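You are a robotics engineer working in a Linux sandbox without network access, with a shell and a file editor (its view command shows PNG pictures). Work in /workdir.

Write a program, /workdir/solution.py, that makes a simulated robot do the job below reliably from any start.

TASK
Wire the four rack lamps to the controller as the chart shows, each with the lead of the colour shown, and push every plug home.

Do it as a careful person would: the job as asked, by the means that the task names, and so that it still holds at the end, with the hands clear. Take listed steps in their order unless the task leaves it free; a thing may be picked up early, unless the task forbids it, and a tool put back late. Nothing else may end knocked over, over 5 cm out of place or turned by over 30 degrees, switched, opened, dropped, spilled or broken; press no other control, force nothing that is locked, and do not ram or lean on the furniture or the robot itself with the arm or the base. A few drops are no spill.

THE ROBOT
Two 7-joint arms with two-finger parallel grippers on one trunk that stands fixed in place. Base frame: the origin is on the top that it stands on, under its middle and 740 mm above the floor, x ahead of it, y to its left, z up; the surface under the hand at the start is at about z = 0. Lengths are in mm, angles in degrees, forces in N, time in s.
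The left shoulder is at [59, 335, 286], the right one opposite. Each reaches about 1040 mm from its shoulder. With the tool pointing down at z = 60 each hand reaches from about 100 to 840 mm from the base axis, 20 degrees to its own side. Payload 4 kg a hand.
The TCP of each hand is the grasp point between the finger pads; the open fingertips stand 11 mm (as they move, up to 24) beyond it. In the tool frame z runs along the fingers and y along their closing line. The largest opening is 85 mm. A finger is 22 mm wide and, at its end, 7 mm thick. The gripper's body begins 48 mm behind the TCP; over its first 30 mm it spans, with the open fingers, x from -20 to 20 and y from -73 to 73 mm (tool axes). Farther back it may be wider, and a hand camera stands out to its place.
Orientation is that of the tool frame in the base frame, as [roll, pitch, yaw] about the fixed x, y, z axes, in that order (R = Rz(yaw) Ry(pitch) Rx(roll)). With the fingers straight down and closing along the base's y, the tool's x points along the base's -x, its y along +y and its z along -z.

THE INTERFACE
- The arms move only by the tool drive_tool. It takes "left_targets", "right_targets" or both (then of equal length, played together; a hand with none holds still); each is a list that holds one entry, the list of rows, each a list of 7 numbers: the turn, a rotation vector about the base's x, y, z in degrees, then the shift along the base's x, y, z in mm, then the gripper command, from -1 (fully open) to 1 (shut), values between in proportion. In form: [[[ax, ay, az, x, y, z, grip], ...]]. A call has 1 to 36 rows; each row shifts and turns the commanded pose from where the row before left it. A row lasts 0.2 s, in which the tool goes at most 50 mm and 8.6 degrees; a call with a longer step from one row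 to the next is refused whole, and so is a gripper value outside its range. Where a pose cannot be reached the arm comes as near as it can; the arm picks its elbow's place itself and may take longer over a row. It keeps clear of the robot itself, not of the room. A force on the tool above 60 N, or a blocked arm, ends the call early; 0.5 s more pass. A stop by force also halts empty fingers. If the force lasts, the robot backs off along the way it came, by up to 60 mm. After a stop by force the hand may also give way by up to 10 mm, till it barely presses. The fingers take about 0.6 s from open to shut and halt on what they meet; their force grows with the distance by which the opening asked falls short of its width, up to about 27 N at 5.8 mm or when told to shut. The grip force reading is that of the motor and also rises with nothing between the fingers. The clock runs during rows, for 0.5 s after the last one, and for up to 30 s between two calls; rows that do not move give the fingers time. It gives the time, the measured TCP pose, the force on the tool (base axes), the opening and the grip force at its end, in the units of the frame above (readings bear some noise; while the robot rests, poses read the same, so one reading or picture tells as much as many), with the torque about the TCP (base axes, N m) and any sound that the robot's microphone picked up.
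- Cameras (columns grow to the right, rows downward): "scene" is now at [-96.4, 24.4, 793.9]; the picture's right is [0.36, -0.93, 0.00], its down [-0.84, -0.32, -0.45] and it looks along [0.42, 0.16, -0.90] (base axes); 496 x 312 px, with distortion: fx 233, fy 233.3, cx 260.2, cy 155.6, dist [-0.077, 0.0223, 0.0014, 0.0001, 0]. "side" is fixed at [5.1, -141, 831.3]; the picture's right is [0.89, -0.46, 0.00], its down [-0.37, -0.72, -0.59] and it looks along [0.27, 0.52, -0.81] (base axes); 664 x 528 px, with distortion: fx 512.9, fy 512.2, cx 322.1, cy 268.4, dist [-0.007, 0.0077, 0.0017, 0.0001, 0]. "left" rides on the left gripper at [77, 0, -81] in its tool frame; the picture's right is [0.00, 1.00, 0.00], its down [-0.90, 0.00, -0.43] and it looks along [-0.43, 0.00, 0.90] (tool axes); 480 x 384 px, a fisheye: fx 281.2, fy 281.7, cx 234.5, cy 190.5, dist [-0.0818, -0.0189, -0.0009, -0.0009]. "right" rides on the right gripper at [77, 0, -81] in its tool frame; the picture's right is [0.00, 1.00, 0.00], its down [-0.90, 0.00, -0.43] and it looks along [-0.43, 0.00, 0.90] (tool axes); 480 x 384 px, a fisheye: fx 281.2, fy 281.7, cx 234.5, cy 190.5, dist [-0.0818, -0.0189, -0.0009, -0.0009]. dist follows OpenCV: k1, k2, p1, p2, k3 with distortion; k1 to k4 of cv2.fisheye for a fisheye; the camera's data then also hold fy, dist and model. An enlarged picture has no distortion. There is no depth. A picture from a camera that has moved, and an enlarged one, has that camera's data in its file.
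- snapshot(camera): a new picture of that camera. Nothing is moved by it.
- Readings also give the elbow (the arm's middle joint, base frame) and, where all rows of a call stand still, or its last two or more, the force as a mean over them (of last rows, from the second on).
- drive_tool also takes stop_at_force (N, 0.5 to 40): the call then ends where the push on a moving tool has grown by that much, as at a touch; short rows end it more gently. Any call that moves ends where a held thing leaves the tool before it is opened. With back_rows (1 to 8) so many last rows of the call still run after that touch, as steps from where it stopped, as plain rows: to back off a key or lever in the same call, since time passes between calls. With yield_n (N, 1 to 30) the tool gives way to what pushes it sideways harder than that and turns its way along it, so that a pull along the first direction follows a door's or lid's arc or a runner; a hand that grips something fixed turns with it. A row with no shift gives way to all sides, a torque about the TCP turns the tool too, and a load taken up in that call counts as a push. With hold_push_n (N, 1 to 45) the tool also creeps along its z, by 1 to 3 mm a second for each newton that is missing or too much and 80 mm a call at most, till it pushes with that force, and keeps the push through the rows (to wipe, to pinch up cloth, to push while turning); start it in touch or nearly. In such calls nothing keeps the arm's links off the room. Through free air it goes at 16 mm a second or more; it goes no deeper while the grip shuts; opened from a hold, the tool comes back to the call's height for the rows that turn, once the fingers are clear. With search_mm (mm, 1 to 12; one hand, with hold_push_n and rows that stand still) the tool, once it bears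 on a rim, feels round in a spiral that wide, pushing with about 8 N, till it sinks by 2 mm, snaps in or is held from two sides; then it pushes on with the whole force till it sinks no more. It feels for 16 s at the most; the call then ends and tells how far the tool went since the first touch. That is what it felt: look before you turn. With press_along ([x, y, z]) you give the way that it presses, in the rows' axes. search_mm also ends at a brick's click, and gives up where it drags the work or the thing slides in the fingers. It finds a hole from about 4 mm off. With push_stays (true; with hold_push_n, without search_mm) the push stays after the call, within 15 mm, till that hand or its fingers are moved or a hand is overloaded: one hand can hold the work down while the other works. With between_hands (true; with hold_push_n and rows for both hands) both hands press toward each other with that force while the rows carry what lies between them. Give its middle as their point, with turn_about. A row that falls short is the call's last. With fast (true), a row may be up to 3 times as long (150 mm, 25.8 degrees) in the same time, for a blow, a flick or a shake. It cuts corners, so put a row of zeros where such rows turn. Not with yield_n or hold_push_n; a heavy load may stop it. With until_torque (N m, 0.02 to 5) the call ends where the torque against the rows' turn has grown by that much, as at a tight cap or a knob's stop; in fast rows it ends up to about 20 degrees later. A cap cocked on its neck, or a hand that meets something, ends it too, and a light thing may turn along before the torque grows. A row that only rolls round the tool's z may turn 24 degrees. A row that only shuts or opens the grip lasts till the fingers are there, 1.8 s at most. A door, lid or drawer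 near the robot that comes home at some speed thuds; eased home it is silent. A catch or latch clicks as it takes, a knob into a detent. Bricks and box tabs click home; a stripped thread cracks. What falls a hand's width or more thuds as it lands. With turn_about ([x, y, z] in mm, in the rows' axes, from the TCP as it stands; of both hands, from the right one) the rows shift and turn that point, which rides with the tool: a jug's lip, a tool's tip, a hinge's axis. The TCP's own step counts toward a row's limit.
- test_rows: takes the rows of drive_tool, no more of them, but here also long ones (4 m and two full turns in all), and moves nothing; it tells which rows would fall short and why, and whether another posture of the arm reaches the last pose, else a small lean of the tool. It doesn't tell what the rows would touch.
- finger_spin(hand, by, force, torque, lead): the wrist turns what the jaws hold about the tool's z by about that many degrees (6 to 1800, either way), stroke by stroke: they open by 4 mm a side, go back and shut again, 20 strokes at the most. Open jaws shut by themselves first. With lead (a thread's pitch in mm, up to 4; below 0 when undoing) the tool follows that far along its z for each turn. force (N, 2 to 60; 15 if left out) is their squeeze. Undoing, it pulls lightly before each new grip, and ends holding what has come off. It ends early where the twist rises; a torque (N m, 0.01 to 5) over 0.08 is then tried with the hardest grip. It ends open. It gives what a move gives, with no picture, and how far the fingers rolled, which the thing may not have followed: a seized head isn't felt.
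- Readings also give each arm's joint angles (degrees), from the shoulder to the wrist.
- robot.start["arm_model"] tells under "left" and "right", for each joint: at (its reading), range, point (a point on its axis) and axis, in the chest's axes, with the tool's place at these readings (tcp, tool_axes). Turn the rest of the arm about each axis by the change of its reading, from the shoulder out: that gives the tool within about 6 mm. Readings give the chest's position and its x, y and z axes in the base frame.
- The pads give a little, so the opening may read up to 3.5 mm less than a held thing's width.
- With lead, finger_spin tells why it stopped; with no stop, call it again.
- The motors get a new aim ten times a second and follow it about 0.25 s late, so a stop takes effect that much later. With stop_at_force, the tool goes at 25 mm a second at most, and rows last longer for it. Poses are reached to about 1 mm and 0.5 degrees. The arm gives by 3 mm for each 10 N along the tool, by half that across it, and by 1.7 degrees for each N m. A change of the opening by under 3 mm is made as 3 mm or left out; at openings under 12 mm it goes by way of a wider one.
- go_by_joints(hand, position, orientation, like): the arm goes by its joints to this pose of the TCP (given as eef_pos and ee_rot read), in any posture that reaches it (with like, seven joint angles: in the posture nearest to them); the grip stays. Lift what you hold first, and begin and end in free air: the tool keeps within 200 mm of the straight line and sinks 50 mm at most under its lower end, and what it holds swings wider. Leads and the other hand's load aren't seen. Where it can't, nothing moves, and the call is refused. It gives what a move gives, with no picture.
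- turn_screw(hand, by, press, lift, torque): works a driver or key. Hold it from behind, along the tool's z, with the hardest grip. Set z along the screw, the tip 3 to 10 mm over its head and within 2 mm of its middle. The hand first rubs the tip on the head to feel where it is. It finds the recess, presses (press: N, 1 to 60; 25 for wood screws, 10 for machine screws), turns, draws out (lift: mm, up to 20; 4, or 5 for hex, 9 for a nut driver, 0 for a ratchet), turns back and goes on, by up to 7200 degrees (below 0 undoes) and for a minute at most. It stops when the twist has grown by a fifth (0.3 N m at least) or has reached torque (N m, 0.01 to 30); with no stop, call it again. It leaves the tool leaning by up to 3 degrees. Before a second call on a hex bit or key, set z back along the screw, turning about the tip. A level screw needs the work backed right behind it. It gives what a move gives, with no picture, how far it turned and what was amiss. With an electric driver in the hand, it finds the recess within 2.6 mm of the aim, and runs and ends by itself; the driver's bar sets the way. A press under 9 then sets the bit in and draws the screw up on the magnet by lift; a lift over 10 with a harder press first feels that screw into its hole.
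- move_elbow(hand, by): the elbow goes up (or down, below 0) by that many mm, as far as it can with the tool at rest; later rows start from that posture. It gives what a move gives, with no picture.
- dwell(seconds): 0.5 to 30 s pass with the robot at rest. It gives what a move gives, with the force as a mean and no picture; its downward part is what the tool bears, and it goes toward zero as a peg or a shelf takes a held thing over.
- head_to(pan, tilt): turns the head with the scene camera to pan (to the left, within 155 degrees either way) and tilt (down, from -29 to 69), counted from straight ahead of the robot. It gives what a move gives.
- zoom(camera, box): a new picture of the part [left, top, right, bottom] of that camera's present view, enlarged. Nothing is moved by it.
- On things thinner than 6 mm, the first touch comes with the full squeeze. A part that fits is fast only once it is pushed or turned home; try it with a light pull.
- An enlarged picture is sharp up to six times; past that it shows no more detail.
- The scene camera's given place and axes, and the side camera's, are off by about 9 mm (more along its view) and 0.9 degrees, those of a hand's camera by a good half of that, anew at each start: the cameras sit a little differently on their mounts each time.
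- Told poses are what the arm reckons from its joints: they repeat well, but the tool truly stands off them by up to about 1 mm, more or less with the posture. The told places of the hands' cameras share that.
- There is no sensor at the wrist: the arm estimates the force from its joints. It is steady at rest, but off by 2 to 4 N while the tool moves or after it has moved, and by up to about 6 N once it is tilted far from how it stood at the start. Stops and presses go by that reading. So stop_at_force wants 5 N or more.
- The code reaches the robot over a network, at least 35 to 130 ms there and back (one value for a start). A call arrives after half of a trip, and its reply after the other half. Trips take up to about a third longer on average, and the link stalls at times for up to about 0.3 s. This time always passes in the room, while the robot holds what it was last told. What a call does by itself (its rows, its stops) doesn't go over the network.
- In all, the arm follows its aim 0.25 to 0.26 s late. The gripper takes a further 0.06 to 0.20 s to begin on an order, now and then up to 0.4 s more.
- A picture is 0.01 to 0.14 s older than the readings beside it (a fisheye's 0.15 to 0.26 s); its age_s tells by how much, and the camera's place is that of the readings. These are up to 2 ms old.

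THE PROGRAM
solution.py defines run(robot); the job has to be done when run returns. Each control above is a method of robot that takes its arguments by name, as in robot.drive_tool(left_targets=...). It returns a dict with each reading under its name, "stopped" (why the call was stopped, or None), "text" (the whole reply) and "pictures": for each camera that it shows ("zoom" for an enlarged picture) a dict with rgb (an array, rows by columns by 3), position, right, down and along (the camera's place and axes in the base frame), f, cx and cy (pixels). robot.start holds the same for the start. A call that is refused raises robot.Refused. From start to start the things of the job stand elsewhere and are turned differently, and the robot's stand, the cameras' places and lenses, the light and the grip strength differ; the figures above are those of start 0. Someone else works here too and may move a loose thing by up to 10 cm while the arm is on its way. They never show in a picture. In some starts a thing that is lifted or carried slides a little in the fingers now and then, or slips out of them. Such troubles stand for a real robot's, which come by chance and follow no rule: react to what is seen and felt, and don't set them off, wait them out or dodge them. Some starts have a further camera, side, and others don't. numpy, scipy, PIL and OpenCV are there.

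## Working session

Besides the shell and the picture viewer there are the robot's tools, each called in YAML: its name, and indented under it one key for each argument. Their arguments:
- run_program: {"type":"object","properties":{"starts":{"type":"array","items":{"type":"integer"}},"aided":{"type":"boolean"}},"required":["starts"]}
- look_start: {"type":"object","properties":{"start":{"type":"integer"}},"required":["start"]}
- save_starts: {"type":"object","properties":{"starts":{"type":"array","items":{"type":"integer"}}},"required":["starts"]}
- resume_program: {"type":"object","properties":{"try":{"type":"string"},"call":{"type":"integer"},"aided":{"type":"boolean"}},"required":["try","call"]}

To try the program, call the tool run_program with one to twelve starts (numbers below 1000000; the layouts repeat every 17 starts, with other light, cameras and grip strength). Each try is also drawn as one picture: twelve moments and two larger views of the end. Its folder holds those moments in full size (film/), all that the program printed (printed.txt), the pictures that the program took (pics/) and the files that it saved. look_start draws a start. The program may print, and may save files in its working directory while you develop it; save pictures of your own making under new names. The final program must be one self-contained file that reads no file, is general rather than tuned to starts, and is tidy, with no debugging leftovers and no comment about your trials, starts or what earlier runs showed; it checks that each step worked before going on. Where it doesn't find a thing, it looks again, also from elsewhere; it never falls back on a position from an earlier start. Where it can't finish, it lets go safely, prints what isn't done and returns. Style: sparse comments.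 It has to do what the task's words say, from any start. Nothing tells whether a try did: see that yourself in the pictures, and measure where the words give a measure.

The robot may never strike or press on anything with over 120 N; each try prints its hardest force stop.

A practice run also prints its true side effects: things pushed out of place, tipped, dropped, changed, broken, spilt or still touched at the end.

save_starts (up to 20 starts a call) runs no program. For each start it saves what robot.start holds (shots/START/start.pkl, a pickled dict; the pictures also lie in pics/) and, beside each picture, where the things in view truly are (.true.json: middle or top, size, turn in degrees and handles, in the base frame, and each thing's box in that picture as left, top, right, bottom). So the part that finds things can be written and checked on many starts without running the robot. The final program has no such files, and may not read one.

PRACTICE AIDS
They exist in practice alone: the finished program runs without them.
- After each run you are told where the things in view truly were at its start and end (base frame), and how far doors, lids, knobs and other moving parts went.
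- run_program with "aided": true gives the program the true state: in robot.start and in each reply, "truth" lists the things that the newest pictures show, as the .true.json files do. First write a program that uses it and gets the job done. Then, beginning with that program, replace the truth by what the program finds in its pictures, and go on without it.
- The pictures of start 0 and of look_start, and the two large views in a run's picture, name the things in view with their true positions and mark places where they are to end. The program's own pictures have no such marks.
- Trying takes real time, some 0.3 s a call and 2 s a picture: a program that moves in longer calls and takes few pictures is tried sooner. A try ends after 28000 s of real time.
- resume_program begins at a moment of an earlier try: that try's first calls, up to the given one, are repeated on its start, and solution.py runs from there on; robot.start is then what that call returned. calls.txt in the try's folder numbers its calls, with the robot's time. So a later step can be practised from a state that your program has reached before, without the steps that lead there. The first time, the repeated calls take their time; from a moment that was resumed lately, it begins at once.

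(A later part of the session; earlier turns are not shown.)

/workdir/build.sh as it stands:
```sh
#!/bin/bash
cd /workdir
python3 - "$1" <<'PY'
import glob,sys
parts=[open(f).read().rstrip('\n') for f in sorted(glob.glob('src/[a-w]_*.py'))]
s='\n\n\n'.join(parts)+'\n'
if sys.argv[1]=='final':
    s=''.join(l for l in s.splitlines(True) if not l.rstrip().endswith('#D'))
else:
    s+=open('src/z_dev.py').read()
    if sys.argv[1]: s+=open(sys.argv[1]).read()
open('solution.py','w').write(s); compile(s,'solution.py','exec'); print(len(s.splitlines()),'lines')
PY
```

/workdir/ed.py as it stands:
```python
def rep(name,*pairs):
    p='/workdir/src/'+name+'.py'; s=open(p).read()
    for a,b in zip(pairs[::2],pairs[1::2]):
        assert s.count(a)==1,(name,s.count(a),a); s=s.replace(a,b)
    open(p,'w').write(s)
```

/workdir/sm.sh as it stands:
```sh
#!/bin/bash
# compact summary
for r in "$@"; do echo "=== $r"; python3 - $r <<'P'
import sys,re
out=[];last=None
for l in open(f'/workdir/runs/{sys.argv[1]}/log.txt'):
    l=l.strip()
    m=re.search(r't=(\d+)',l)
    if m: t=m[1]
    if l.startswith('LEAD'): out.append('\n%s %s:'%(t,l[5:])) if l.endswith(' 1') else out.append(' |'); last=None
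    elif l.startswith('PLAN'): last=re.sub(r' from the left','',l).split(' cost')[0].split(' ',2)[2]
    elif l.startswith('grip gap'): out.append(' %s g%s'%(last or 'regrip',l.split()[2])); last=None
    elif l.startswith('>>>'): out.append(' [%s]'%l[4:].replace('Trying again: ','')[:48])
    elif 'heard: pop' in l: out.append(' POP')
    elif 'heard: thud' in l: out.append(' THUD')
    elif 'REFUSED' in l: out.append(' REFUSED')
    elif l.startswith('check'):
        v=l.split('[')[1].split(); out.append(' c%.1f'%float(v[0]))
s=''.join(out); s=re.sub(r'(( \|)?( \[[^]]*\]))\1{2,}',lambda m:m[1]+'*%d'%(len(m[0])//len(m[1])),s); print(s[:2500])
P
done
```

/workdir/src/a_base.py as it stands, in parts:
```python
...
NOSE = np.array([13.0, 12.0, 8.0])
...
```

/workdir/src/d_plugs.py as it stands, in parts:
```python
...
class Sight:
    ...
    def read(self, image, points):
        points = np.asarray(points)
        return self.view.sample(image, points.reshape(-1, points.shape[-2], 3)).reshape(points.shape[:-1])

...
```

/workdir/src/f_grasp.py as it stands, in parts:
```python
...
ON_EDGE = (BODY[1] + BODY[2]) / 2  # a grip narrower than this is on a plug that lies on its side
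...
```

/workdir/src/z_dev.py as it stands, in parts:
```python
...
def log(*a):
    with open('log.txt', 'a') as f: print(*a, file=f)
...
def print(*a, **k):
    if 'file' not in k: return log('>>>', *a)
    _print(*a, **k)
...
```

View /workdir/runs/021_start28/film.png

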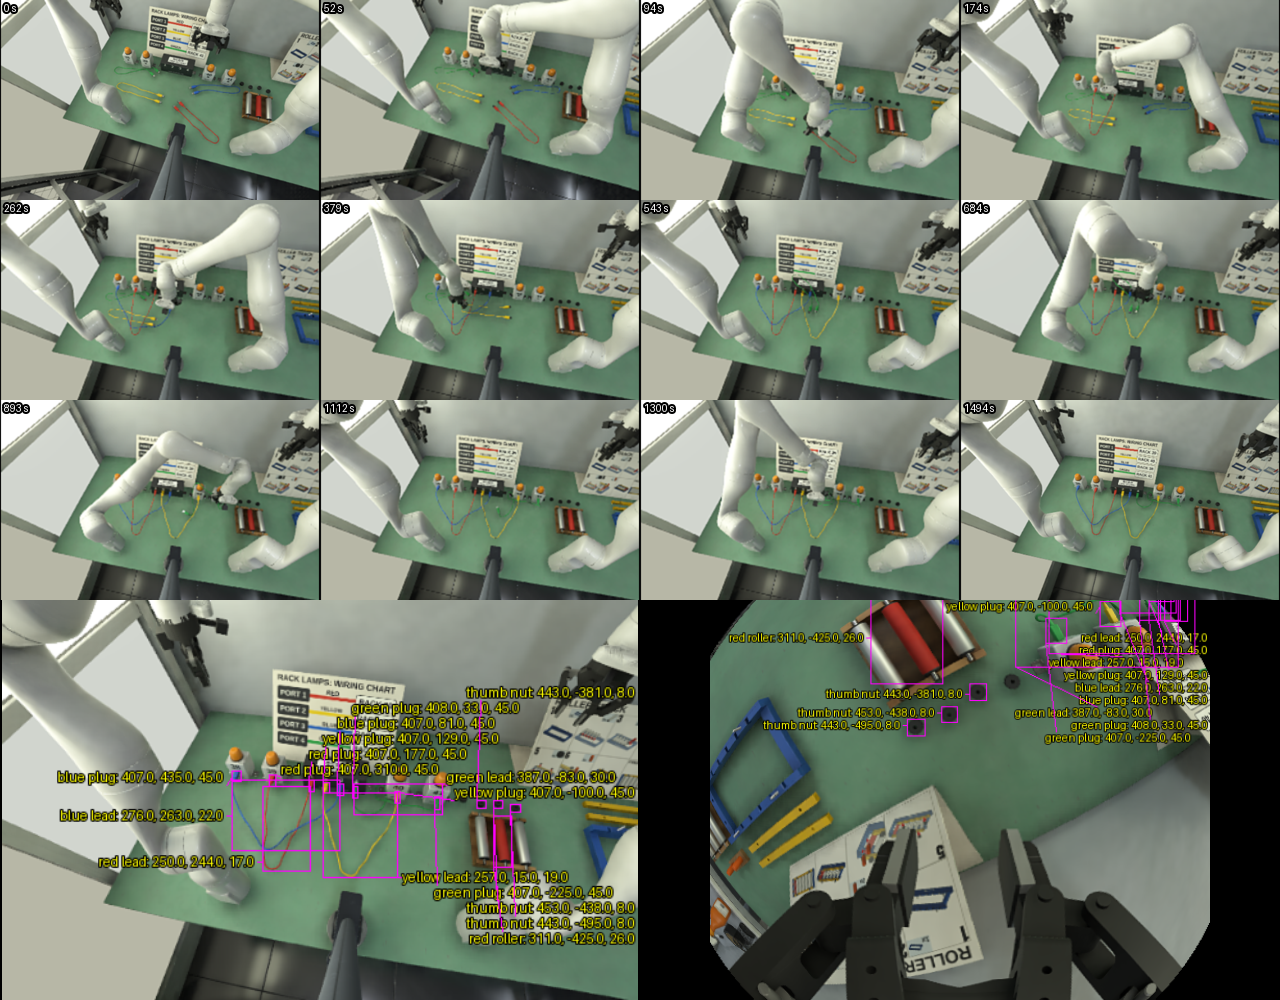

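```bash
cd /workdir && sed -n '/held \[-0.3  0.2 -0.3/,/PLUGS/p' runs/021_start28/log.txt | cut -c1-170; python3 - <<'E'
import glob,re,collections
# gap at line-up against outcome
C=collections.Counter()
for f in sorted(glob.glob('/workdir/runs/0[12]*/log.txt')):
    L=open(f).read().splitlines(); g0=None; pend=None
    for i,l in enumerate(L):
        if l.startswith('  grip gap'): g0=float(l.split()[2])
        m=re.match(r'  held .* gap ([\d.]+)',l)
        if m:
            out='?'
            for l2 in L[i+1:]:
                if 'heard: snap' in l2: out='snap';break
                if l2.startswith(('  held','>>>','  check','PLUGS')): out='no';break
            C[(float(m[1]),out)]+=1
for k in sorted(C): print(k,C[k])
E
```

```text
  held [-0.3  0.2 -0.3  0.1  2.   0. ] 0.61 gap 15.6
  mouth True [0.08 0.15 0.12]
      #255 dr l t=1157 [380.9, 33.1, 71.5] [-180, 14, -180] F [1.7, -1.4, 0.1] g 15.6 q [20, 41, -44, 116, 65, 43, 72] 
      #256 dr l t=1158 [380.2, 32.6, 69.9] [180, 14, 180] F [1.2, -0.8, -1.3] g 15.6 q [20, 42, -44, 116, 65, 44, 72] 
      #257 dr l t=1160 [384.9, 31.9, 69.6] [180, 14, 180] F [-0.9, -1.7, -1.0] g 15.2 q [20, 42, -44, 115, 65, 44, 73] 
    push 1.2 [-2. -1.  0.] 0 False
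      #258 dr l t=1161 [385.2, 31.7, 69.6] [180, 13, 180] F [-7.3, -2.2, 1.7] g 15.2 q [19, 42, -45, 115, 64, 44, 74] 
    push 1.3 [-9. -1.  3.] 1 False
      #259 dr l t=1164 [385.5, 31.1, 70.9] [180, 14, 180] F [-4.2, -1.1, -1.2] g 14.7 q [19, 42, -45, 114, 64, 44, 74] 
    push 1.7 [-5. -0.  0.] 1 False
      #260 dr l t=1166 [386.1, 30.7, 71.6] [180, 13, 180] F [-10.4, -1.6, 2.6] g 14.5 q [19, 42, -45, 114, 64, 45, 75] 
    push 2.2 [-12.  -1.   4.] 2 False
      #261 dr l t=1169 [386.6, 30.5, 72.3] [180, 13, 180] F [-6.3, -0.6, 1.2] g 14.5 q [19, 42, -45, 114, 63, 45, 75] 
    push 2.7 [-7.  0.  2.] 2 False
      #262 dr l t=1172 [387.3, 30.7, 73.4] [180, 13, 180] F [-11.5, -0.5, 4.2] g 14.0 q [19, 42, -45, 114, 63, 45, 76] 
    push 3.2 [-13.   0.   6.] 2 False
      #263 dr l t=1174 [389.1, 30.3, 75.9] [180, 13, 180] F [-14.7, 0.3, 7.0] g 14.0 q [18, 42, -46, 113, 62, 45, 77] 
    push 5.0 [-16.   1.   8.] 2 False
      #264 dr l t=1177 [394.2, 30.6, 76.9] [-180, 13, 180] F [-14.3, -1.1, 5.5] g 14.0 q [17, 42, -47, 113, 62, 46, 78] 
    push 10.0 [-16.  -0.   7.] 2 False
      #265 dr l t=1180 [396.7, 30.7, 78.0] [180, 12, 180] F [-17.6, 3.2, 8.5] g 14.0 q [16, 43, -48, 112, 62, 47, 79] 
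    push 12.4 [-19.   4.  10.] 2 False
      #266 dr l t=1182 [399.8, 30.7, 79.1] [180, 13, 180] F [-16.4, 2.1, 10.5] g 14.0 q [16, 43, -48, 112, 62, 47, 79] 
    push 15.6 [-18.   3.  12.] 2 False
      #267 dr l t=1185 [404.1, 31.0, 80.1] [-180, 13, 180] F [-12.7, 0.1, 13.8] g 14.0 q [15, 43, -49, 112, 63, 47, 79] 
    push 20.0 [-14.   1.  15.] 2 False
      #268 dr l t=1187 [405.1, 31.0, 79.1] [180, 13, 180] F [-17.9, -3.1, 11.2] g 14.0 q [15, 44, -49, 111, 64, 48, 78] 
    push 21.1 [-19.  -2.  12.] 3 False
      #269 dr l t=1190 [405.4, 31.4, 78.3] [180, 13, 180] F [-22.1, 0.8, 10.0] g 14.0 q [16, 43, -47, 111, 62, 47, 79] 
    push 21.3 [-23.   2.  11.] 4 False
      #270 dr l t=1193 [405.4, 31.3, 77.4] [-180, 13, 180] F [-19.1, -2.4, 9.3] g 14.0 q [18, 42, -43, 111, 59, 44, 82] 
    push 21.2 [-20.  -2.  11.] 4 False
      #271 dr l t=1196 [405.6, 31.0, 75.5] [180, 12, 180] F [-25.4, 0.6, 6.7] g 14.0 q [20, 41, -40, 111, 56, 42, 84] 
    push 21.2 [-27.   1.   8.] 5 False
      #272 dr l t=1199 [405.6, 30.7, 75.0] [180, 12, 180] F [-23.0, -1.9, 4.1] g 14.0 q [18, 42, -43, 111, 59, 44, 83] 
    push 21.2 [-24.  -1.   5.] 6 False
      #273 dr l t=1201 [404.8, 33.3, 73.3] [180, 14, 180] F [-0.3, -3.2, -0.3] g 14.0 q [20, 41, -41, 113, 62, 42, 79] 
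      #274 dr l t=1202 [404.9, 33.4, 73.3] [180, 14, 180] F [1.8, -1.9, 0.5] g 30.8 q [20, 41, -41, 113, 61, 42, 79] 
      #275 dr l t=1203 [395.6, 33.3, 111.9] [180, 14, 180] F [2.6, 0.6, -0.1] g 30.8 q [18, 37, -45, 112, 55, 46, 84] 
      #276 zoom left (480, 480) 973
  check port 4 from the left [-1.1  0.3 -0.   0.2 -0.   0. ] 0.07 0.0
      #277 dr l t=1205 [395.4, 33.7, 189.8] [-180, 14, -180] F [2.6, -0.2, 0.9] g 30.8 q [12, 30, -53, 106, 44, 56, 95] 
      #278 dr l t=1210 [460.2, 434.8, 389.4] [180, 0, -60] F [3.6, -1.1, -0.2] g 30.8 q [-36, 16, -29, 74, 8, 92, 67] 
      #279 zoom scene (312, 496) 854
      #280 zoom scene (312, 496) 842
      #281 zoom scene (312, 496) 744
      #282 zoom scene (312, 496) 732
PLUGS [('g', 338, 28, 24, 0.93)]
(14.0, 'no') 18
(14.1, 'no') 15
(14.7, 'no') 28
(14.7, 'snap') 9
(14.8, '?') 1
(14.8, 'no') 6
(14.8, 'snap') 90
(14.9, 'snap') 10
(15.1, 'snap') 51
(15.2, 'no') 20
(15.2, 'snap') 107
(15.3, 'no') 1
(15.3, 'snap') 4
(15.5, 'snap') 3
(15.6, 'no') 6
(15.6, 'snap') 16
(15.7, 'snap') 5
(16.1, 'snap') 2
```

```bash
cd /workdir && python3 - <<'E'
from ed import rep
rep('h_job','''                socket.plugged = True
                return
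        self.misfits[socket.colour] += 1
''','''                socket.plugged = True
                return
            if arm.gap < ON_EDGE:
                self.misfits[socket.colour] += 1
                break
        self.misfits[socket.colour] += 1
''',
'''return latched or depth > NOSE[0] + 1''','''return latched or depth > NOSE[0] + 1 and arm.gap > ON_EDGE''')
E
./build.sh && cp -r src old/src_022
```

```text
2215 lines
```

run_program:
  starts: [21,23,24,25,26,27,29,31,33,37,45,34]

```text
start 21: the program ran to its end; ended at 1290 s after 638 calls; force stops 0; side effects: none; picture: runs/022_start21/film.png
truly, at the start (base frame, mm): red lead middle [140.0, -95.0, 3.0]; red plug middle [179.0, 65.0, 7.0], turned -21.0 degrees; red plug middle [219.0, 50.0, 7.0], turned -21.0 degrees; yellow lead middle [261.0, 356.0, 3.0]; yellow plug middle [238.0, 194.0, 7.0], turned 179.0 degrees; yellow plug middle [280.0, 194.0, 7.0], turned 179.0 degrees; blue lead middle [348.0, -208.0, 3.0]; blue plug middle [370.0, -49.0, 7.0], turned -7.0 degrees; blue plug middle [411.0, -54.0, 7.0], turned -7.0 degrees; green lead middle [337.0, 344.0, 3.0]; green plug middle [330.0, 180.0, 7.0], turned -175.0 degrees; green plug middle [372.0, 184.0, 7.0], turned -175.0 degrees; wiring chart middle [603.0, 95.0, 133.0], turned -90.0 degrees; thumb nut middle [453.0, -324.0, 8.0], turned 0.0 degrees; thumb nut middle [443.0, -381.0, 8.0], turned 0.0 degrees; steel roller middle [311.0, -365.0, 26.0], turned -90.0 degrees
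truly, at the end (base frame, mm): red lead middle [250.0, 249.0, 16.0]; red plug middle [408.0, 310.0, 45.0], turned -90.0 degrees; red plug middle [407.0, 177.0, 45.0], turned -90.0 degrees; yellow lead middle [284.0, 17.0, 25.0]; yellow plug middle [408.0, -100.0, 45.0], turned -90.0 degrees; yellow plug middle [408.0, 129.0, 45.0], turned -90.0 degrees; blue lead middle [277.0, 261.0, 21.0]; blue plug middle [408.0, 435.0, 45.0], turned -90.0 degrees; blue plug middle [408.0, 81.0, 45.0], turned -90.0 degrees; green lead middle [261.0, -96.0, 19.0]; green plug middle [407.0, -225.0, 45.0], turned -90.0 degrees; green plug middle [408.0, 33.0, 45.0], turned -90.0 degrees; thumb nut middle [453.0, -438.0, 8.0], turned 0.0 degrees; thumb nut middle [443.0, -381.0, 8.0], turned 0.0 degrees; thumb nut middle [443.0, -495.0, 8.0], turned 0.0 degrees; red roller middle [311.0, -425.0, 26.0], turned -90.0 degrees

start 23: the program ran to its end; ended at 745 s after 371 calls; force stops 0; side effects: none; picture: runs/022_start23/film.png
truly, at the start (base frame, mm): red lead middle [243.0, -137.0, 3.0]; red plug middle [226.0, 25.0, 7.0], turned 0.0 degrees; red plug middle [268.0, 25.0, 7.0], turned -4.0 degrees; yellow lead middle [169.0, 373.0, 3.0]; yellow plug middle [227.0, 220.0, 7.0], turned -152.0 degrees; yellow plug middle [264.0, 239.0, 7.0], turned -152.0 degrees; blue lead middle [306.0, -170.0, 4.0]; blue plug middle [344.0, -10.0, 7.0], turned -16.0 degrees; blue plug middle [378.0, -24.0, 7.0], turned -24.0 degrees; green lead middle [395.0, 432.0, 3.0]; green plug middle [365.0, 278.0, 7.0], turned 162.0 degrees; green plug middle [405.0, 265.0, 7.0], turned 162.0 degrees; thumb nut middle [453.0, -324.0, 8.0], turned 0.0 degrees; wiring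 chart middle [630.0, 183.0, 133.0], turned -89.0 degrees; thumb nut middle [443.0, -381.0, 8.0], turned 0.0 degrees; steel roller middle [311.0, -365.0, 26.0], turned -90.0 degrees
truly, at the end (base frame, mm): red lead middle [259.0, 237.0, 20.0]; red plug middle [407.0, 177.0, 45.0], turned -90.0 degrees; red plug middle [407.0, 310.0, 45.0], turned -90.0 degrees; yellow lead middle [271.0, 59.0, 19.0]; yellow plug middle [407.0, -100.0, 45.0], turned -90.0 degrees; yellow plug middle [407.0, 129.0, 45.0], turned -91.0 degrees; blue lead middle [276.0, 257.0, 21.0]; blue plug middle [407.0, 435.0, 45.0], turned -89.0 degrees; blue plug middle [407.0, 81.0, 45.0], turned -90.0 degrees; green lead middle [261.0, -109.0, 20.0]; green plug middle [407.0, -225.0, 45.0], turned -90.0 degrees; green plug middle [407.0, 33.0, 45.0], turned -90.0 degrees; thumb nut middle [453.0, -438.0, 8.0], turned 0.0 degrees; thumb nut middle [443.0, -381.0, 8.0], turned 0.0 degrees; thumb nut middle [443.0, -495.0, 8.0], turned 0.0 degrees; red roller middle [311.0, -425.0, 26.0], turned -90.0 degrees

start 24: the program ran to its end; ended at 848 s after 403 calls; force stops 0; side effects: none; picture: runs/022_start24/film.png
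truly, at the start (base frame, mm): red lead middle [215.0, -288.0, 3.0]; red plug middle [215.0, -123.0, 7.0], turned -8.0 degrees; red plug middle [257.0, -129.0, 7.0], turned -8.0 degrees; yellow lead middle [228.0, 294.0, 4.0]; yellow plug middle [205.0, 128.0, 7.0], turned -179.0 degrees; yellow plug middle [250.0, 134.0, 7.0], turned 176.0 degrees; blue lead middle [358.0, -219.0, 3.0]; blue plug middle [348.0, -56.0, 7.0], turned -4.0 degrees; blue plug middle [390.0, -59.0, 7.0], turned -4.0 degrees; green lead middle [298.0, 217.0, 3.0]; green plug middle [330.0, 57.0, 7.0], turned -166.0 degrees; green plug middle [371.0, 69.0, 7.0], turned -159.0 degrees; wiring chart middle [634.0, 91.0, 133.0], turned -88.0 degrees; thumb nut middle [453.0, -424.0, 8.0], turned 0.0 degrees
truly, at the end (base frame, mm): red lead middle [250.0, 151.0, 17.0]; red plug middle [407.0, 211.0, 45.0], turned -92.0 degrees; red plug middle [407.0, 77.0, 45.0], turned -91.0 degrees; yellow lead middle [256.0, -86.0, 22.0]; yellow plug middle [407.0, 29.0, 45.0], turned 90.0 degrees; yellow plug middle [407.0, -200.0, 45.0], turned 90.0 degrees; blue lead middle [275.0, 157.0, 22.0]; blue plug middle [407.0, 335.0, 45.0], turned -89.0 degrees; blue plug middle [407.0, -19.0, 45.0], turned -90.0 degrees; green lead middle [259.0, -197.0, 21.0]; green plug middle [407.0, -325.0, 45.0], turned -90.0 degrees; green plug middle [408.0, -67.0, 45.0], turned -90.0 degrees; thumb nut middle [453.0, -424.0, 8.0], turned 0.0 degrees; thumb nut middle [443.0, -481.0, 8.0], turned 0.0 degrees; steel roller middle [311.0, -465.0, 26.0], turned -90.0 degrees; thumb nut middle [453.0, -538.0, 8.0], turned 0.0 degrees

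start 25: the program ran to its end; ended at 1242 s after 540 calls; force stops 0; side effects: none; picture: runs/022_start25/film.png
truly, at the start (base frame, mm): red lead middle [258.0, -263.0, 4.0]; red plug middle [231.0, -110.0, 7.0], turned -5.0 degrees; red plug middle [269.0, -92.0, 7.0], turned 5.0 degrees; yellow lead middle [273.0, 172.0, 4.0]; yellow plug middle [184.0, 27.0, 7.0], turned 155.0 degrees; yellow plug middle [229.0, 21.0, 7.0], turned 151.0 degrees; blue lead middle [295.0, -295.0, 5.0]; blue plug middle [331.0, -134.0, 7.0], turned -22.0 degrees; blue plug middle [370.0, -150.0, 7.0], turned -15.0 degrees; green lead middle [271.0, 209.0, 5.0]; green plug middle [280.0, 39.0, 7.0], turned -175.0 degrees; green plug middle [320.0, 59.0, 7.0], turned -176.0 degrees; wiring chart middle [640.0, -23.0, 133.0], turned -88.0 degrees; thumb nut middle [453.0, -424.0, 8.0], turned 0.0 degrees; thumb nut middle [443.0, -481.0, 8.0], turned 0.0 degrees; steel roller middle [311.0, -465.0, 26.0], turned -90.0 degrees
truly, at the end (base frame, mm): red lead middle [254.0, 150.0, 24.0]; red plug middle [407.0, 210.0, 45.0], turned 90.0 degrees; red plug middle [407.0, 77.0, 45.0], turned 90.0 degrees; yellow lead middle [260.0, -89.0, 25.0]; yellow plug middle [408.0, -200.0, 45.0], turned 90.0 degrees; yellow plug middle [408.0, 29.0, 45.0], turned -90.0 degrees; blue lead middle [276.0, 152.0, 18.0]; blue plug middle [407.0, 335.0, 45.0], turned -89.0 degrees; blue plug middle [407.0, -19.0, 45.0], turned -91.0 degrees; green lead middle [276.0, -196.0, 19.0]; green plug middle [407.0, -67.0, 45.0], turned -90.0 degrees; green plug middle [407.0, -325.0, 45.0], turned -90.0 degrees; thumb nut middle [453.0, -424.0, 8.0], turned 0.0 degrees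; thumb nut middle [443.0, -481.0, 8.0], turned 0.0 degrees; steel roller middle [311.0, -465.0, 26.0], turned -90.0 degrees; thumb nut middle [453.0, -538.0, 8.0], turned 0.0 degrees

start 26: the program ran to its end; ended at 1289 s after 652 calls; force stops 0; side effects: none; picture: runs/022_start26/film.png
truly, at the start (base frame, mm): red lead middle [235.0, -202.0, 4.0]; red plug middle [227.0, -38.0, 7.0], turned -4.0 degrees; red plug middle [265.0, -41.0, 7.0], turned -8.0 degrees; yellow lead middle [301.0, 235.0, 3.0]; yellow plug middle [227.0, 99.0, 7.0], turned 142.0 degrees; yellow plug middle [260.0, 73.0, 7.0], turned 142.0 degrees; blue lead middle [271.0, -183.0, 5.0]; blue plug middle [321.0, -30.0, 7.0], turned -20.0 degrees; blue plug middle [359.0, -42.0, 7.0], turned -23.0 degrees; green lead middle [395.0, 213.0, 3.0]; green plug middle [351.0, 68.0, 7.0], turned 149.0 degrees; green plug middle [388.0, 46.0, 7.0], turned 149.0 degrees; wiring chart middle [630.0, -82.0, 133.0], turned -89.0 degrees; thumb nut middle [453.0, -424.0, 8.0], turned 0.0 degrees; thumb nut middle [443.0, -481.0, 8.0], turned 0.0 degrees; steel roller middle [311.0, -465.0, 26.0], turned -90.0 degrees
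truly, at the end (base frame, mm): red lead middle [250.0, 143.0, 19.0]; red plug middle [407.0, 210.0, 45.0], turned -90.0 degrees; red plug middle [408.0, 77.0, 45.0], turned -90.0 degrees; yellow lead middle [284.0, -89.0, 25.0]; yellow plug middle [408.0, 29.0, 45.0], turned -90.0 degrees; yellow plug middle [408.0, -200.0, 45.0], turned -90.0 degrees; blue lead middle [284.0, 139.0, 22.0]; blue plug middle [408.0, 335.0, 45.0], turned -90.0 degrees; blue plug middle [408.0, -19.0, 45.0], turned -90.0 degrees; green lead middle [264.0, -173.0, 24.0]; green plug middle [408.0, -67.0, 45.0], turned 90.0 degrees; green plug middle [407.0, -325.0, 45.0], turned 90.0 degrees; thumb nut middle [453.0, -424.0, 8.0], turned 0.0 degrees; thumb nut middle [443.0, -481.0, 8.0], turned 0.0 degrees; steel roller middle [311.0, -465.0, 26.0], turned -90.0 degrees; thumb nut middle [453.0, -538.0, 8.0], turned 0.0 degrees

start 27: the program ran to its end; ended at 870 s after 410 calls; force stops 0; side effects: none; picture: runs/022_start27/film.png
truly, at the start (base frame, mm): red lead middle [232.0, -245.0, 3.0]; red plug middle [213.0, -82.0, 7.0], turned -1.0 degrees; red plug middle [255.0, -83.0, 7.0], turned -1.0 degrees; yellow lead middle [215.0, 191.0, 3.0]; yellow plug middle [185.0, 30.0, 7.0], turned 177.0 degrees; yellow plug middle [227.0, 27.0, 7.0], turned 177.0 degrees; blue lead middle [379.0, -165.0, 3.0]; blue plug middle [340.0, -6.0, 7.0], turned 6.0 degrees; blue plug middle [382.0, -1.0, 7.0], turned 6.0 degrees; green lead middle [285.0, 337.0, 3.0]; green plug middle [317.0, 175.0, 7.0], turned -161.0 degrees; green plug middle [356.0, 189.0, 7.0], turned -161.0 degrees; wiring chart middle [620.0, 122.0, 133.0], turned -95.0 degrees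; thumb nut middle [453.0, -374.0, 8.0], turned 0.0 degrees
truly, at the end (base frame, mm): red lead middle [250.0, 196.0, 17.0]; red plug middle [407.0, 260.0, 45.0], turned -90.0 degrees; red plug middle [407.0, 127.0, 45.0], turned -90.0 degrees; yellow lead middle [267.0, -41.0, 25.0]; yellow plug middle [407.0, -150.0, 45.0], turned -90.0 degrees; yellow plug middle [407.0, 79.0, 45.0], turned -89.0 degrees; blue lead middle [275.0, 207.0, 21.0]; blue plug middle [407.0, 385.0, 45.0], turned -90.0 degrees; blue plug middle [407.0, 31.0, 45.0], turned -90.0 degrees; green lead middle [313.0, -98.0, 35.0]; green plug middle [407.0, -275.0, 45.0], turned -91.0 degrees; green plug middle [408.0, -17.0, 45.0], turned -90.0 degrees; thumb nut middle [443.0, -431.0, 8.0], turned 0.0 degrees; thumb nut middle [453.0, -374.0, 8.0], turned 0.0 degrees; thumb nut middle [453.0, -488.0, 8.0], turned 0.0 degrees; steel roller middle [311.0, -415.0, 26.0], turned -90.0 degrees

start 29: the program ran to its end; ended at 1171 s after 624 calls; force stops 0; side effects: none; picture: runs/022_start29/film.png
truly, at the start (base frame, mm): red lead middle [171.0, -229.0, 3.0]; red plug middle [200.0, -68.0, 7.0], turned -18.0 degrees; red plug middle [240.0, -80.0, 7.0], turned -18.0 degrees; yellow lead middle [198.0, 260.0, 4.0]; yellow plug middle [207.0, 96.0, 8.0], turned -2.0 degrees; yellow plug middle [241.0, 109.0, 7.0], turned 23.0 degrees; blue lead middle [307.0, -220.0, 3.0]; blue plug middle [367.0, -67.0, 7.0], turned -29.0 degrees; blue plug middle [404.0, -88.0, 7.0], turned -28.0 degrees; green lead middle [288.0, 250.0, 3.0]; green plug middle [326.0, 89.0, 7.0], turned -167.0 degrees; green plug middle [361.0, 106.0, 7.0], turned -157.0 degrees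; thumb nut middle [453.0, -424.0, 8.0], turned 0.0 degrees; wiring chart middle [611.0, 6.0, 133.0], turned -88.0 degrees; thumb nut middle [443.0, -481.0, 8.0], turned 0.0 degrees; steel roller middle [311.0, -465.0, 26.0], turned -90.0 degrees
truly, at the end (base frame, mm): red lead middle [250.0, 150.0, 17.0]; red plug middle [407.0, 210.0, 45.0], turned -90.0 degrees; red plug middle [408.0, 77.0, 45.0], turned -90.0 degrees; yellow lead middle [264.0, -81.0, 25.0]; yellow plug middle [408.0, 29.0, 45.0], turned 90.0 degrees; yellow plug middle [408.0, -200.0, 45.0], turned 90.0 degrees; blue lead middle [275.0, 157.0, 22.0]; blue plug middle [408.0, 335.0, 45.0], turned -90.0 degrees; blue plug middle [407.0, -19.0, 45.0], turned -90.0 degrees; green lead middle [279.0, -189.0, 23.0]; green plug middle [407.0, -67.0, 45.0], turned -89.0 degrees; green plug middle [408.0, -325.0, 45.0], turned -90.0 degrees; thumb nut middle [453.0, -424.0, 8.0], turned 0.0 degrees; thumb nut middle [443.0, -481.0, 8.0], turned 0.0 degrees; steel roller middle [311.0, -465.0, 26.0], turned -90.0 degrees; thumb nut middle [453.0, -538.0, 8.0], turned 0.0 degrees

start 31: the program ran to its end; ended at 738 s after 370 calls; force stops 0; side effects: none; picture: runs/022_start31/film.png
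truly, at the start (base frame, mm): red lead middle [195.0, -176.0, 3.0]; red plug middle [201.0, -11.0, 7.0], turned -10.0 degrees; red plug middle [243.0, -19.0, 7.0], turned -10.0 degrees; yellow lead middle [343.0, 322.0, 3.0]; yellow plug middle [334.0, 158.0, 7.0], turned -176.0 degrees; yellow plug middle [376.0, 161.0, 7.0], turned -176.0 degrees; blue lead middle [326.0, -296.0, 3.0]; blue plug middle [315.0, -132.0, 7.0], turned -3.0 degrees; blue plug middle [357.0, -135.0, 7.0], turned -3.0 degrees; green lead middle [305.0, 169.0, 4.0]; green plug middle [312.0, 6.0, 7.0], turned -169.0 degrees; green plug middle [353.0, 13.0, 7.0], turned -169.0 degrees; wiring chart middle [630.0, 5.0, 133.0], turned -86.0 degrees; thumb nut middle [453.0, -424.0, 8.0], turned 0.0 degrees; steel roller middle [311.0, -465.0, 26.0], turned -90.0 degrees
truly, at the end (base frame, mm): red lead middle [250.0, 147.0, 17.0]; red plug middle [407.0, 210.0, 45.0], turned -90.0 degrees; red plug middle [407.0, 77.0, 45.0], turned -90.0 degrees; yellow lead middle [256.0, -87.0, 21.0]; yellow plug middle [408.0, -200.0, 45.0], turned -90.0 degrees; yellow plug middle [408.0, 29.0, 45.0], turned -90.0 degrees; blue lead middle [276.0, 156.0, 22.0]; blue plug middle [407.0, 335.0, 45.0], turned -89.0 degrees; blue plug middle [407.0, -19.0, 45.0], turned -90.0 degrees; green lead middle [258.0, -186.0, 18.0]; green plug middle [407.0, -325.0, 45.0], turned -90.0 degrees; green plug middle [407.0, -67.0, 45.0], turned -90.0 degrees; thumb nut middle [453.0, -424.0, 8.0], turned 0.0 degrees; thumb nut middle [443.0, -481.0, 8.0], turned 0.0 degrees; steel roller middle [311.0, -465.0, 26.0], turned -90.0 degrees; thumb nut middle [453.0, -538.0, 8.0], turned 0.0 degrees

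start 33: the program ran to its end; ended at 1100 s after 528 calls; force stops 0; side effects: none; picture: runs/022_start33/film.png
truly, at the start (base frame, mm): red lead middle [340.0, -186.0, 5.0]; red plug middle [226.0, -68.0, 7.0], turned 33.0 degrees; red plug middle [260.0, -43.0, 7.0], turned 37.0 degrees; yellow lead middle [290.0, 223.0, 4.0]; yellow plug middle [227.0, 71.0, 7.0], turned 167.0 degrees; yellow plug middle [263.0, 62.0, 7.0], turned 167.0 degrees; blue lead middle [349.0, -250.0, 4.0]; blue plug middle [322.0, -82.0, 7.0], turned 3.0 degrees; blue plug middle [392.0, -93.0, 7.0], turned -4.0 degrees; green lead middle [331.0, 300.0, 4.0]; green plug middle [366.0, 139.0, 7.0], turned -168.0 degrees; green plug middle [400.0, 153.0, 7.0], turned -162.0 degrees; wiring chart middle [630.0, 59.0, 133.0], turned -90.0 degrees; thumb nut middle [453.0, -424.0, 8.0], turned 0.0 degrees
truly, at the end (base frame, mm): red lead middle [258.0, 123.0, 17.0]; red plug middle [407.0, 210.0, 45.0], turned -90.0 degrees; red plug middle [407.0, 77.0, 45.0], turned -89.0 degrees; yellow lead middle [258.0, -87.0, 17.0]; yellow plug middle [407.0, -200.0, 45.0], turned -90.0 degrees; yellow plug middle [407.0, 29.0, 45.0], turned -90.0 degrees; blue lead middle [275.0, 152.0, 19.0]; blue plug middle [407.0, 334.0, 45.0], turned -88.0 degrees; blue plug middle [407.0, -18.0, 45.0], turned -91.0 degrees; green lead middle [259.0, -192.0, 24.0]; green plug middle [407.0, -67.0, 45.0], turned 90.0 degrees; green plug middle [407.0, -325.0, 45.0], turned 90.0 degrees; thumb nut middle [453.0, -424.0, 8.0], turned 0.0 degrees; thumb nut middle [443.0, -481.0, 8.0], turned 0.0 degrees; steel roller middle [311.0, -465.0, 26.0], turned -90.0 degrees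; thumb nut middle [453.0, -538.0, 8.0], turned 0.0 degrees

start 37: the program ran to its end; ended at 817 s after 390 calls; force stops 0; side effects: none; picture: runs/022_start37/film.png
truly, at the start (base frame, mm): red lead middle [314.0, -222.0, 3.0]; red plug middle [213.0, -92.0, 7.0], turned 30.0 degrees; red plug middle [250.0, -71.0, 7.0], turned 30.0 degrees; yellow lead middle [231.0, 254.0, 4.0]; yellow plug middle [182.0, 100.0, 7.0], turned 168.0 degrees; yellow plug middle [222.0, 88.0, 7.0], turned 173.0 degrees; blue lead middle [225.0, -103.0, 5.0]; blue plug middle [289.0, 45.0, 7.0], turned -30.0 degrees; blue plug middle [325.0, 24.0, 7.0], turned -30.0 degrees; green lead middle [303.0, 290.0, 4.0]; green plug middle [335.0, 129.0, 7.0], turned -169.0 degrees; green plug middle [375.0, 143.0, 7.0], turned -162.0 degrees; wiring chart middle [620.0, 117.0, 133.0], turned -89.0 degrees; thumb nut middle [453.0, -374.0, 8.0], turned 0.0 degrees; steel roller middle [311.0, -415.0, 26.0], turned -90.0 degrees; thumb nut middle [443.0, -431.0, 8.0], turned 0.0 degrees
truly, at the end (base frame, mm): red lead middle [250.0, 184.0, 17.0]; red plug middle [407.0, 260.0, 45.0], turned -90.0 degrees; red plug middle [407.0, 127.0, 45.0], turned -90.0 degrees; yellow lead middle [257.0, -36.0, 20.0]; yellow plug middle [407.0, -150.0, 45.0], turned -90.0 degrees; yellow plug middle [407.0, 79.0, 45.0], turned -90.0 degrees; blue lead middle [272.0, 204.0, 20.0]; blue plug middle [407.0, 385.0, 45.0], turned -90.0 degrees; blue plug middle [407.0, 31.0, 45.0], turned -90.0 degrees; green lead middle [259.0, -145.0, 20.0]; green plug middle [407.0, -275.0, 45.0], turned -90.0 degrees; green plug middle [407.0, -17.0, 45.0], turned -90.0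 degrees; thumb nut middle [443.0, -431.0, 8.0], turned 0.0 degrees; thumb nut middle [453.0, -374.0, 8.0], turned 0.0 degrees; thumb nut middle [453.0, -488.0, 8.0], turned 0.0 degrees; steel roller middle [311.0, -415.0, 26.0], turned -90.0 degrees

start 45: the program ran to its end; ended at 739 s after 367 calls; force stops 0; side effects: none; picture: runs/022_start45/film.png
truly, at the start (base frame, mm): red lead middle [117.0, -107.0, 3.0]; red plug middle [182.0, 44.0, 7.0], turned -31.0 degrees; red plug middle [218.0, 23.0, 7.0], turned -31.0 degrees; yellow lead middle [233.0, 324.0, 3.0]; yellow plug middle [197.0, 164.0, 7.0], turned 175.0 degrees; yellow plug middle [238.0, 160.0, 7.0], turned 175.0 degrees; blue lead middle [383.0, -190.0, 3.0]; blue plug middle [315.0, -50.0, 7.0], turned 34.0 degrees; blue plug middle [350.0, -26.0, 7.0], turned 34.0 degrees; green lead middle [377.0, 393.0, 3.0]; green plug middle [375.0, 256.0, 7.0], turned 146.0 degrees; green plug middle [409.0, 232.0, 7.0], turned 146.0 degrees; wiring chart middle [617.0, 135.0, 133.0], turned -93.0 degrees
truly, at the end (base frame, mm): red lead middle [250.0, 245.0, 17.0]; red plug middle [407.0, 310.0, 45.0], turned -90.0 degrees; red plug middle [407.0, 177.0, 45.0], turned -90.0 degrees; yellow lead middle [257.0, 16.0, 18.0]; yellow plug middle [407.0, -100.0, 45.0], turned -90.0 degrees; yellow plug middle [407.0, 129.0, 45.0], turned -90.0 degrees; blue lead middle [276.0, 263.0, 22.0]; blue plug middle [407.0, 435.0, 45.0], turned -90.0 degrees; blue plug middle [407.0, 81.0, 45.0], turned -90.0 degrees; green lead middle [272.0, -125.0, 24.0]; green plug middle [408.0, -225.0, 45.0], turned -90.0 degrees; green plug middle [407.0, 33.0, 45.0], turned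 -90.0 degrees; thumb nut middle [453.0, -438.0, 8.0], turned 0.0 degrees; thumb nut middle [443.0, -381.0, 8.0], turned 0.0 degrees; thumb nut middle [443.0, -495.0, 8.0], turned 0.0 degrees; red roller middle [311.0, -425.0, 26.0], turned -90.0 degrees

start 34: the program ran to its end; ended at 883 s after 413 calls; force stops 0; side effects: none; picture: runs/022_start34/film.png
truly, at the start (base frame, mm): red lead middle [162.0, 11.0, 3.0]; red plug middle [236.0, 157.0, 7.0], turned -35.0 degrees; red plug middle [271.0, 133.0, 7.0], turned -35.0 degrees; yellow lead middle [285.0, 470.0, 3.0]; yellow plug middle [226.0, 316.0, 7.0], turned 168.0 degrees; yellow plug middle [267.0, 308.0, 7.0], turned 167.0 degrees; blue lead middle [379.0, 116.0, 3.0]; blue plug middle [328.0, 272.0, 7.0], turned 11.0 degrees; blue plug middle [369.0, 280.0, 7.0], turned 11.0 degrees; green lead middle [352.0, 582.0, 4.0]; green plug middle [305.0, 423.0, 7.0], turned 174.0 degrees; green plug middle [345.0, 420.0, 7.0], turned 176.0 degrees; wiring chart middle [619.0, 375.0, 133.0], turned -88.0 degrees; thumb nut middle [453.0, -124.0, 8.0], turned 0.0 degrees; steel roller middle [311.0, -165.0, 26.0], turned -90.0 degrees; thumb nut middle [443.0, -181.0, 8.0], turned 0.0 degrees
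truly, at the end (base frame, mm): red lead middle [250.0, 444.0, 17.0]; red plug middle [407.0, 510.0, 46.0], turned -89.0 degrees; red plug middle [407.0, 377.0, 45.0], turned -90.0 degrees; yellow lead middle [317.0, 257.0, 37.0]; yellow plug middle [407.0, 100.0, 45.0], turned -91.0 degrees; yellow plug middle [408.0, 329.0, 45.0], turned -90.0 degrees; blue lead middle [276.0, 455.0, 20.0]; blue plug middle [407.0, 635.0, 45.0], turned -88.0 degrees; blue plug middle [407.0, 281.0, 45.0], turned -90.0 degrees; green lead middle [308.0, 69.0, 29.0]; green plug middle [407.0, -25.0, 45.0], turned -90.0 degrees; green plug middle [407.0, 233.0, 45.0], turned 90.0 degrees; leaflet middle [643.0, -535.0, 133.0], turned -90.0 degrees; thumb nut middle [443.0, -295.0, 8.0], turned 0.0 degrees; steel roller middle [311.0, -285.0, 26.0], turned -90.0 degrees; thumb nut middle [453.0, -238.0, 8.0], turned 0.0 degrees
```

```bash
cd /workdir; ./sm.sh 022_start{21,23,24,25,26,27,29,31,33,37,45,34}
```

```text
=== 022_start21

79 red 1: lamp 2 left g15.3 c0.8
139 red 1: port 1 right g15.3 c-0.1
196 blue 1: lamp 1 left g15.5 c0.6
264 blue 1: move right g4.1 | port 3 right g14.8 c1.4
346 yellow 1: hoist left g3.2 | lamp 3 right g15.3 c0.9
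486 yellow 1: [the yellow lead cannot be taken anywhere.] | [the yellow lead cannot be taken anywhere.] | [the yellow lead cannot be taken anywhere.] | move left g3.2 [the lead caught on something.] | [the yellow lead cannot be taken anywhere.] | [the yellow lead cannot be taken anywhere.] | regrip g15.3 POP c-0.9 c1.3 c0.2 c0.5 c0.6
606 yellow 1: hoist right g3.2 | lamp 3 right g14.8 c0.2
724 yellow 1: port 2 left g16.4 c1.1
796 green 1: hoist left g3.6 | move right g3.6 | move right g3.2 | lamp 4 left g14.8 c0.2
1025 green 1: move left g3.6 | move left g3.2 | port 4 left g15.3 c1.2 c0.2 regrip g15.3 c0.2 c0.5 regrip g15.3 c0.9 c1.4 regrip g15.3 c0.8 c0.8 regrip g15.3 c0.6 c0.9 regrip g15.3 c1.1 c0.7 regrip g15.3 c0.8 c0.5 regrip g15.3 c0.3 c1.0 regrip g15.3 c0.6
=== 022_start23

74 blue 1: lamp 1 left g15.2 c0.6
140 blue 1: port 3 right g14.8 c1.0
184 red 1: hoist left g3.2 | lamp 2 left g15.6 c0.6
322 red 1: port 1 right g14.8 c1.2
367 yellow 1: port 2 right g15.2 c0.1
420 yellow 1: move right g11.6 | lamp 3 right g15.2 c0.7
503 green 1: hoist left g3.6 | lamp 4 right g14.8 c1.3
646 green 1: port 4 right g14.8 c1.7 c1.1 c0.4 c1.1 c1.2 c0.6 c1.2 c-0.4 c-0.1
=== 022_start24

82 red 1: lamp 2 left g15.6 c0.2
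155 red 1: port 1 right g15.1 c1.1
207 blue 1: lamp 1 left g15.1 c-0.0
271 blue 1: port 3 right g15.6 c0.7
324 yellow 1: hoist left g3.6 | lamp 3 right g13.9 [the yellow plug lies on its side.] | port 2 right g14.9 [the yellow plug does not go into port 2 from the] | lamp 3 left g15.1 c0.1
564 yellow 1: port 2 left g14.9 c0.4
612 green 1: hoist left g3.6 | lamp 4 right g14.9 c0.7
748 green 1: port 4 right g14.9 c1.1 c1.0 c0.6 c1.5 c0.8 c0.7 c1.0 c1.2 c0.0
=== 022_start25

76 blue 1: lamp 1 left g15.2 c0.7
144 blue 1: port 3 left g14.8 c0.7
205 red 1: hoist left g3.2 | move right g8.0 | lamp 2 right g14.0 [the red plug lies on its side.] | port 1 right g14.0 [the red plug lies on its side.] | hand right g8.0 regrip g15.2 c1.2
516 red 1: port 1 right g14.8 c1.2
572 green 1: hoist left g3.6 | move left g2.8 | lamp 4 right g15.2 c0.6
755 green 1: port 4 left g14.8 c1.2
805 yellow 1: [the yellow lead is not where it was.] | [the yellow lead is not where it was.] | hoist right g3.2 | lamp 3 right g14.0 [the yellow plug lies on its side.] | port 2 right g14.0 [the yellow plug lies on its side.] | hand left g8.0 regrip g15.2 c0.5
1101 yellow 1: move left g3.2 | port 2 right g15.2 c0.9 c0.8 c0.8 c1.4 c1.2 c1.0 c1.2 c1.0 c0.5
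=== 022_start26

75 blue 1: lamp 1 left g15.2 c0.6
140 blue 1: move left g3.6 | port 3 left g15.2 c0.8
223 red 1: hoist left g2.0 | port 1 left g15.2 c1.7
355 red 1: lamp 2 right g15.2 c1.0
402 yellow 1: hoist left g3.6 | lamp 3 right g15.2 c-0.3
532 yellow 1: port 2 right g15.6 c0.0
594 green 1: [the fingers met something on their way down.] | hoist right g2.8 | port 4 left g15.2 c0.8
747 green 1: [the green lead is not where it was.] | [the green lead is not where it was.] | [the green lead cannot be taken anywhere.] | [the green lead is not where it was.] | [the green lead is not where it was.] | [the green lead cannot be taken anywhere.] | regrip g15.2 POP c-0.3 c-0.9 c0.4 c0.6 c0.2 c0.6 c0.2
894 green 1: hoist right g3.6 | port 4 left g15.2 c1.1
1019 green 1: move right g3.2 | move right g2.8 | lamp 4 right g15.2 c0.9 c1.1 regrip g15.2 c1.1 c0.3 regrip g15.2 c0.6 c1.1 regrip g15.2 c1.5 c0.9 regrip g15.2 c0.9 c0.7 regrip g15.2 c0.9 c0.8 regrip g14.8 c1.2 c0.3 regrip g15.2 c0.8 c-0.4 regrip g15.2 c0.5
=== 022_start27

65 red 1: lamp 2 left g15.1 c0.8
126 red 1: move left g15.1 | port 1 right g15.1 c1.3
211 blue 1: lamp 1 left g15.1 c1.1
270 blue 1: port 3 right g15.1 c1.1
315 yellow 1: hoist left g3.2 | lamp 3 right g14.0 [the yellow plug lies on its side.] | port 2 right g15.1 c0.4
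474 yellow 1: lamp 3 right g14.0 [the yellow plug lies on its side.] | hand left g7.9 regrip g15.1 c0.4
616 green 1: hoist left g3.2 | lamp 4 left g14.8 c0.6
777 green 1: port 4 right g15.1 c0.9 c0.7 c0.4 c1.1 c0.9 c1.0 c1.4 c0.6 c0.7
=== 022_start29

64 red 1: lamp 2 left g15.2 c0.7
123 red 1: port 1 right g15.2 c1.0
170 blue 1: lamp 1 left g15.6 c0.6
237 blue 1: port 3 left g15.6 c0.8
287 yellow 1: hoist left g3.2 | lamp 3 right g14.0 [the yellow plug lies on its side.] | port 2 right g15.2 c-0.7
437 yellow 1: lamp 3 right g14.0 [the yellow plug lies on its side.] | hand left g8.0 regrip g15.2 c0.5
569 green 1: hoist left g3.6 | lamp 4 right g15.2 c0.9
718 green 1: [the green lead is not where it was.] | [the green lead is not where it was.] | move right g3.2 [the lead caught on something.] | [the green lead is not where it was.] | [the green lead is not where it was.] | [the green lead cannot be taken anywhere.] | regrip g15.2 POP c-1.3 c0.0 c0.1 c0.1 c0.2 c-0.5 c1.7
923 green 1: lamp 4 right g15.2 c1.4
967 green 1: port 4 right g15.2 c1.0 c1.8 regrip g15.2 c1.7 c1.1 regrip g15.2 c0.9 c1.6 regrip g15.2 c1.6 c0.7 regrip g15.2 c0.9 c0.5 regrip g14.8 c0.5 c0.6 regrip g15.2 c1.0 c-0.6 regrip g15.2 c-0.2 c1.1 regrip g15.2 c0.9
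=== 022_start31

69 red 1: lamp 2 left g14.8 c0.6
128 red 1: move right g14.8 | port 1 right g14.8 c1.1
213 blue 1: lamp 1 left g14.8 c0.6
276 blue 1: port 3 left g15.2 c0.9
323 green 1: hoist left g2.8 | lamp 4 right g14.8 c0.9
451 green 1: port 4 left g15.2 c1.3
505 yellow 1: hoist left g3.2 | lamp 3 right g14.8 c0.5
633 yellow 1: port 2 right g15.2 c0.4 c0.3 c0.2 c1.0 c0.6 c0.5 c0.7 c0.2 c0.3
=== 022_start33

70 red 1: lamp 2 left g15.2 c0.2
131 red 1: move right g8.5 [the fingers did not close on what they should.] | move right g3.2 | port 1 left g15.2 c1.5
236 blue 1: hoist right g3.5 | lamp 1 left g14.8 c1.3
372 blue 1: port 3 right g14.8 c1.1
425 yellow 1: hoist left g3.5 | lamp 3 right g0.0 [the fingers did not close on what they should.] | lamp 3 right g15.2 c0.1
593 yellow 1: move left g3.5 | move left g7.2 [the fingers did not close on what they should.] | move left g3.2 | port 2 left g15.2 c0.8
750 green 1: [the green lead is not where it was.] | [the green lead is not where it was.] | hoist left g3.2 | lamp 4 right g14.0 [the green plug lies on its side.] | port 4 right g14.0 [the green plug lies on its side.] | hand left g8.0 regrip g15.2 c1.1
1016 green 1: lamp 4 right g14.8 c0.4 c0.5 c0.2 c0.8 c0.5 c0.5 c1.0 c0.4 c1.3
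=== 022_start37

81 blue 1: lamp 1 left g14.7 c0.7
144 blue 1: port 3 right g15.2 c1.4
190 red 1: hoist right g2.9 | port 1 left g15.2 c1.1
313 red 1: move left g14.7 | lamp 2 right g15.2 c1.1
404 yellow 1: hoist left g3.3 | lamp 3 right g14.7 c0.2
527 yellow 1: port 2 right g15.2 c1.2
584 green 1: hoist left g3.3 | port 4 right g16.1 c1.5
725 green 1: lamp 4 left g14.7 c0.4 c0.0 c0.1 c0.9 c0.3 c0.6 c0.8 c0.2 c0.2
=== 022_start45

64 red 1: lamp 2 left g15.2 c0.2
124 red 1: port 1 right g14.8 c0.8
172 blue 1: lamp 1 left g15.2 c0.5
233 blue 1: port 3 right g14.8 c0.7
276 yellow 1: hoist left g3.6 | lamp 3 right g14.8 c0.0
406 yellow 1: port 2 right g14.8 c0.0
460 green 1: hoist left g3.6 | lamp 4 right g15.2 c-0.3
602 green 1: move left g3.6 | port 4 left g15.2 c1.3 c0.8 c1.3 c1.9 c0.9 c0.7 c0.8 c0.3 c0.5
=== 022_start34

101 red 1: lamp 2 left g14.8 c0.9
163 red 1: move right g15.2 | port 1 left g14.8 c1.3
259 blue 1: lamp 1 left g14.8 c1.1
322 blue 1: port 3 left g14.8 c1.1
365 yellow 1: hoist left g3.2 | lamp 3 right g15.2 c0.2
500 yellow 1: port 2 left g14.8 c0.8
552 green 1: hoist left g3.2 | lamp 4 right g14.8 c1.2
699 green 1: port 4 left g14.0 [the green plug lies on its side.] | hand left g8.0 regrip g15.2 c1.3 c0.5 c0.3 c1.7 c1.2 c0.9 c0.9 c1.0 c0.5
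```

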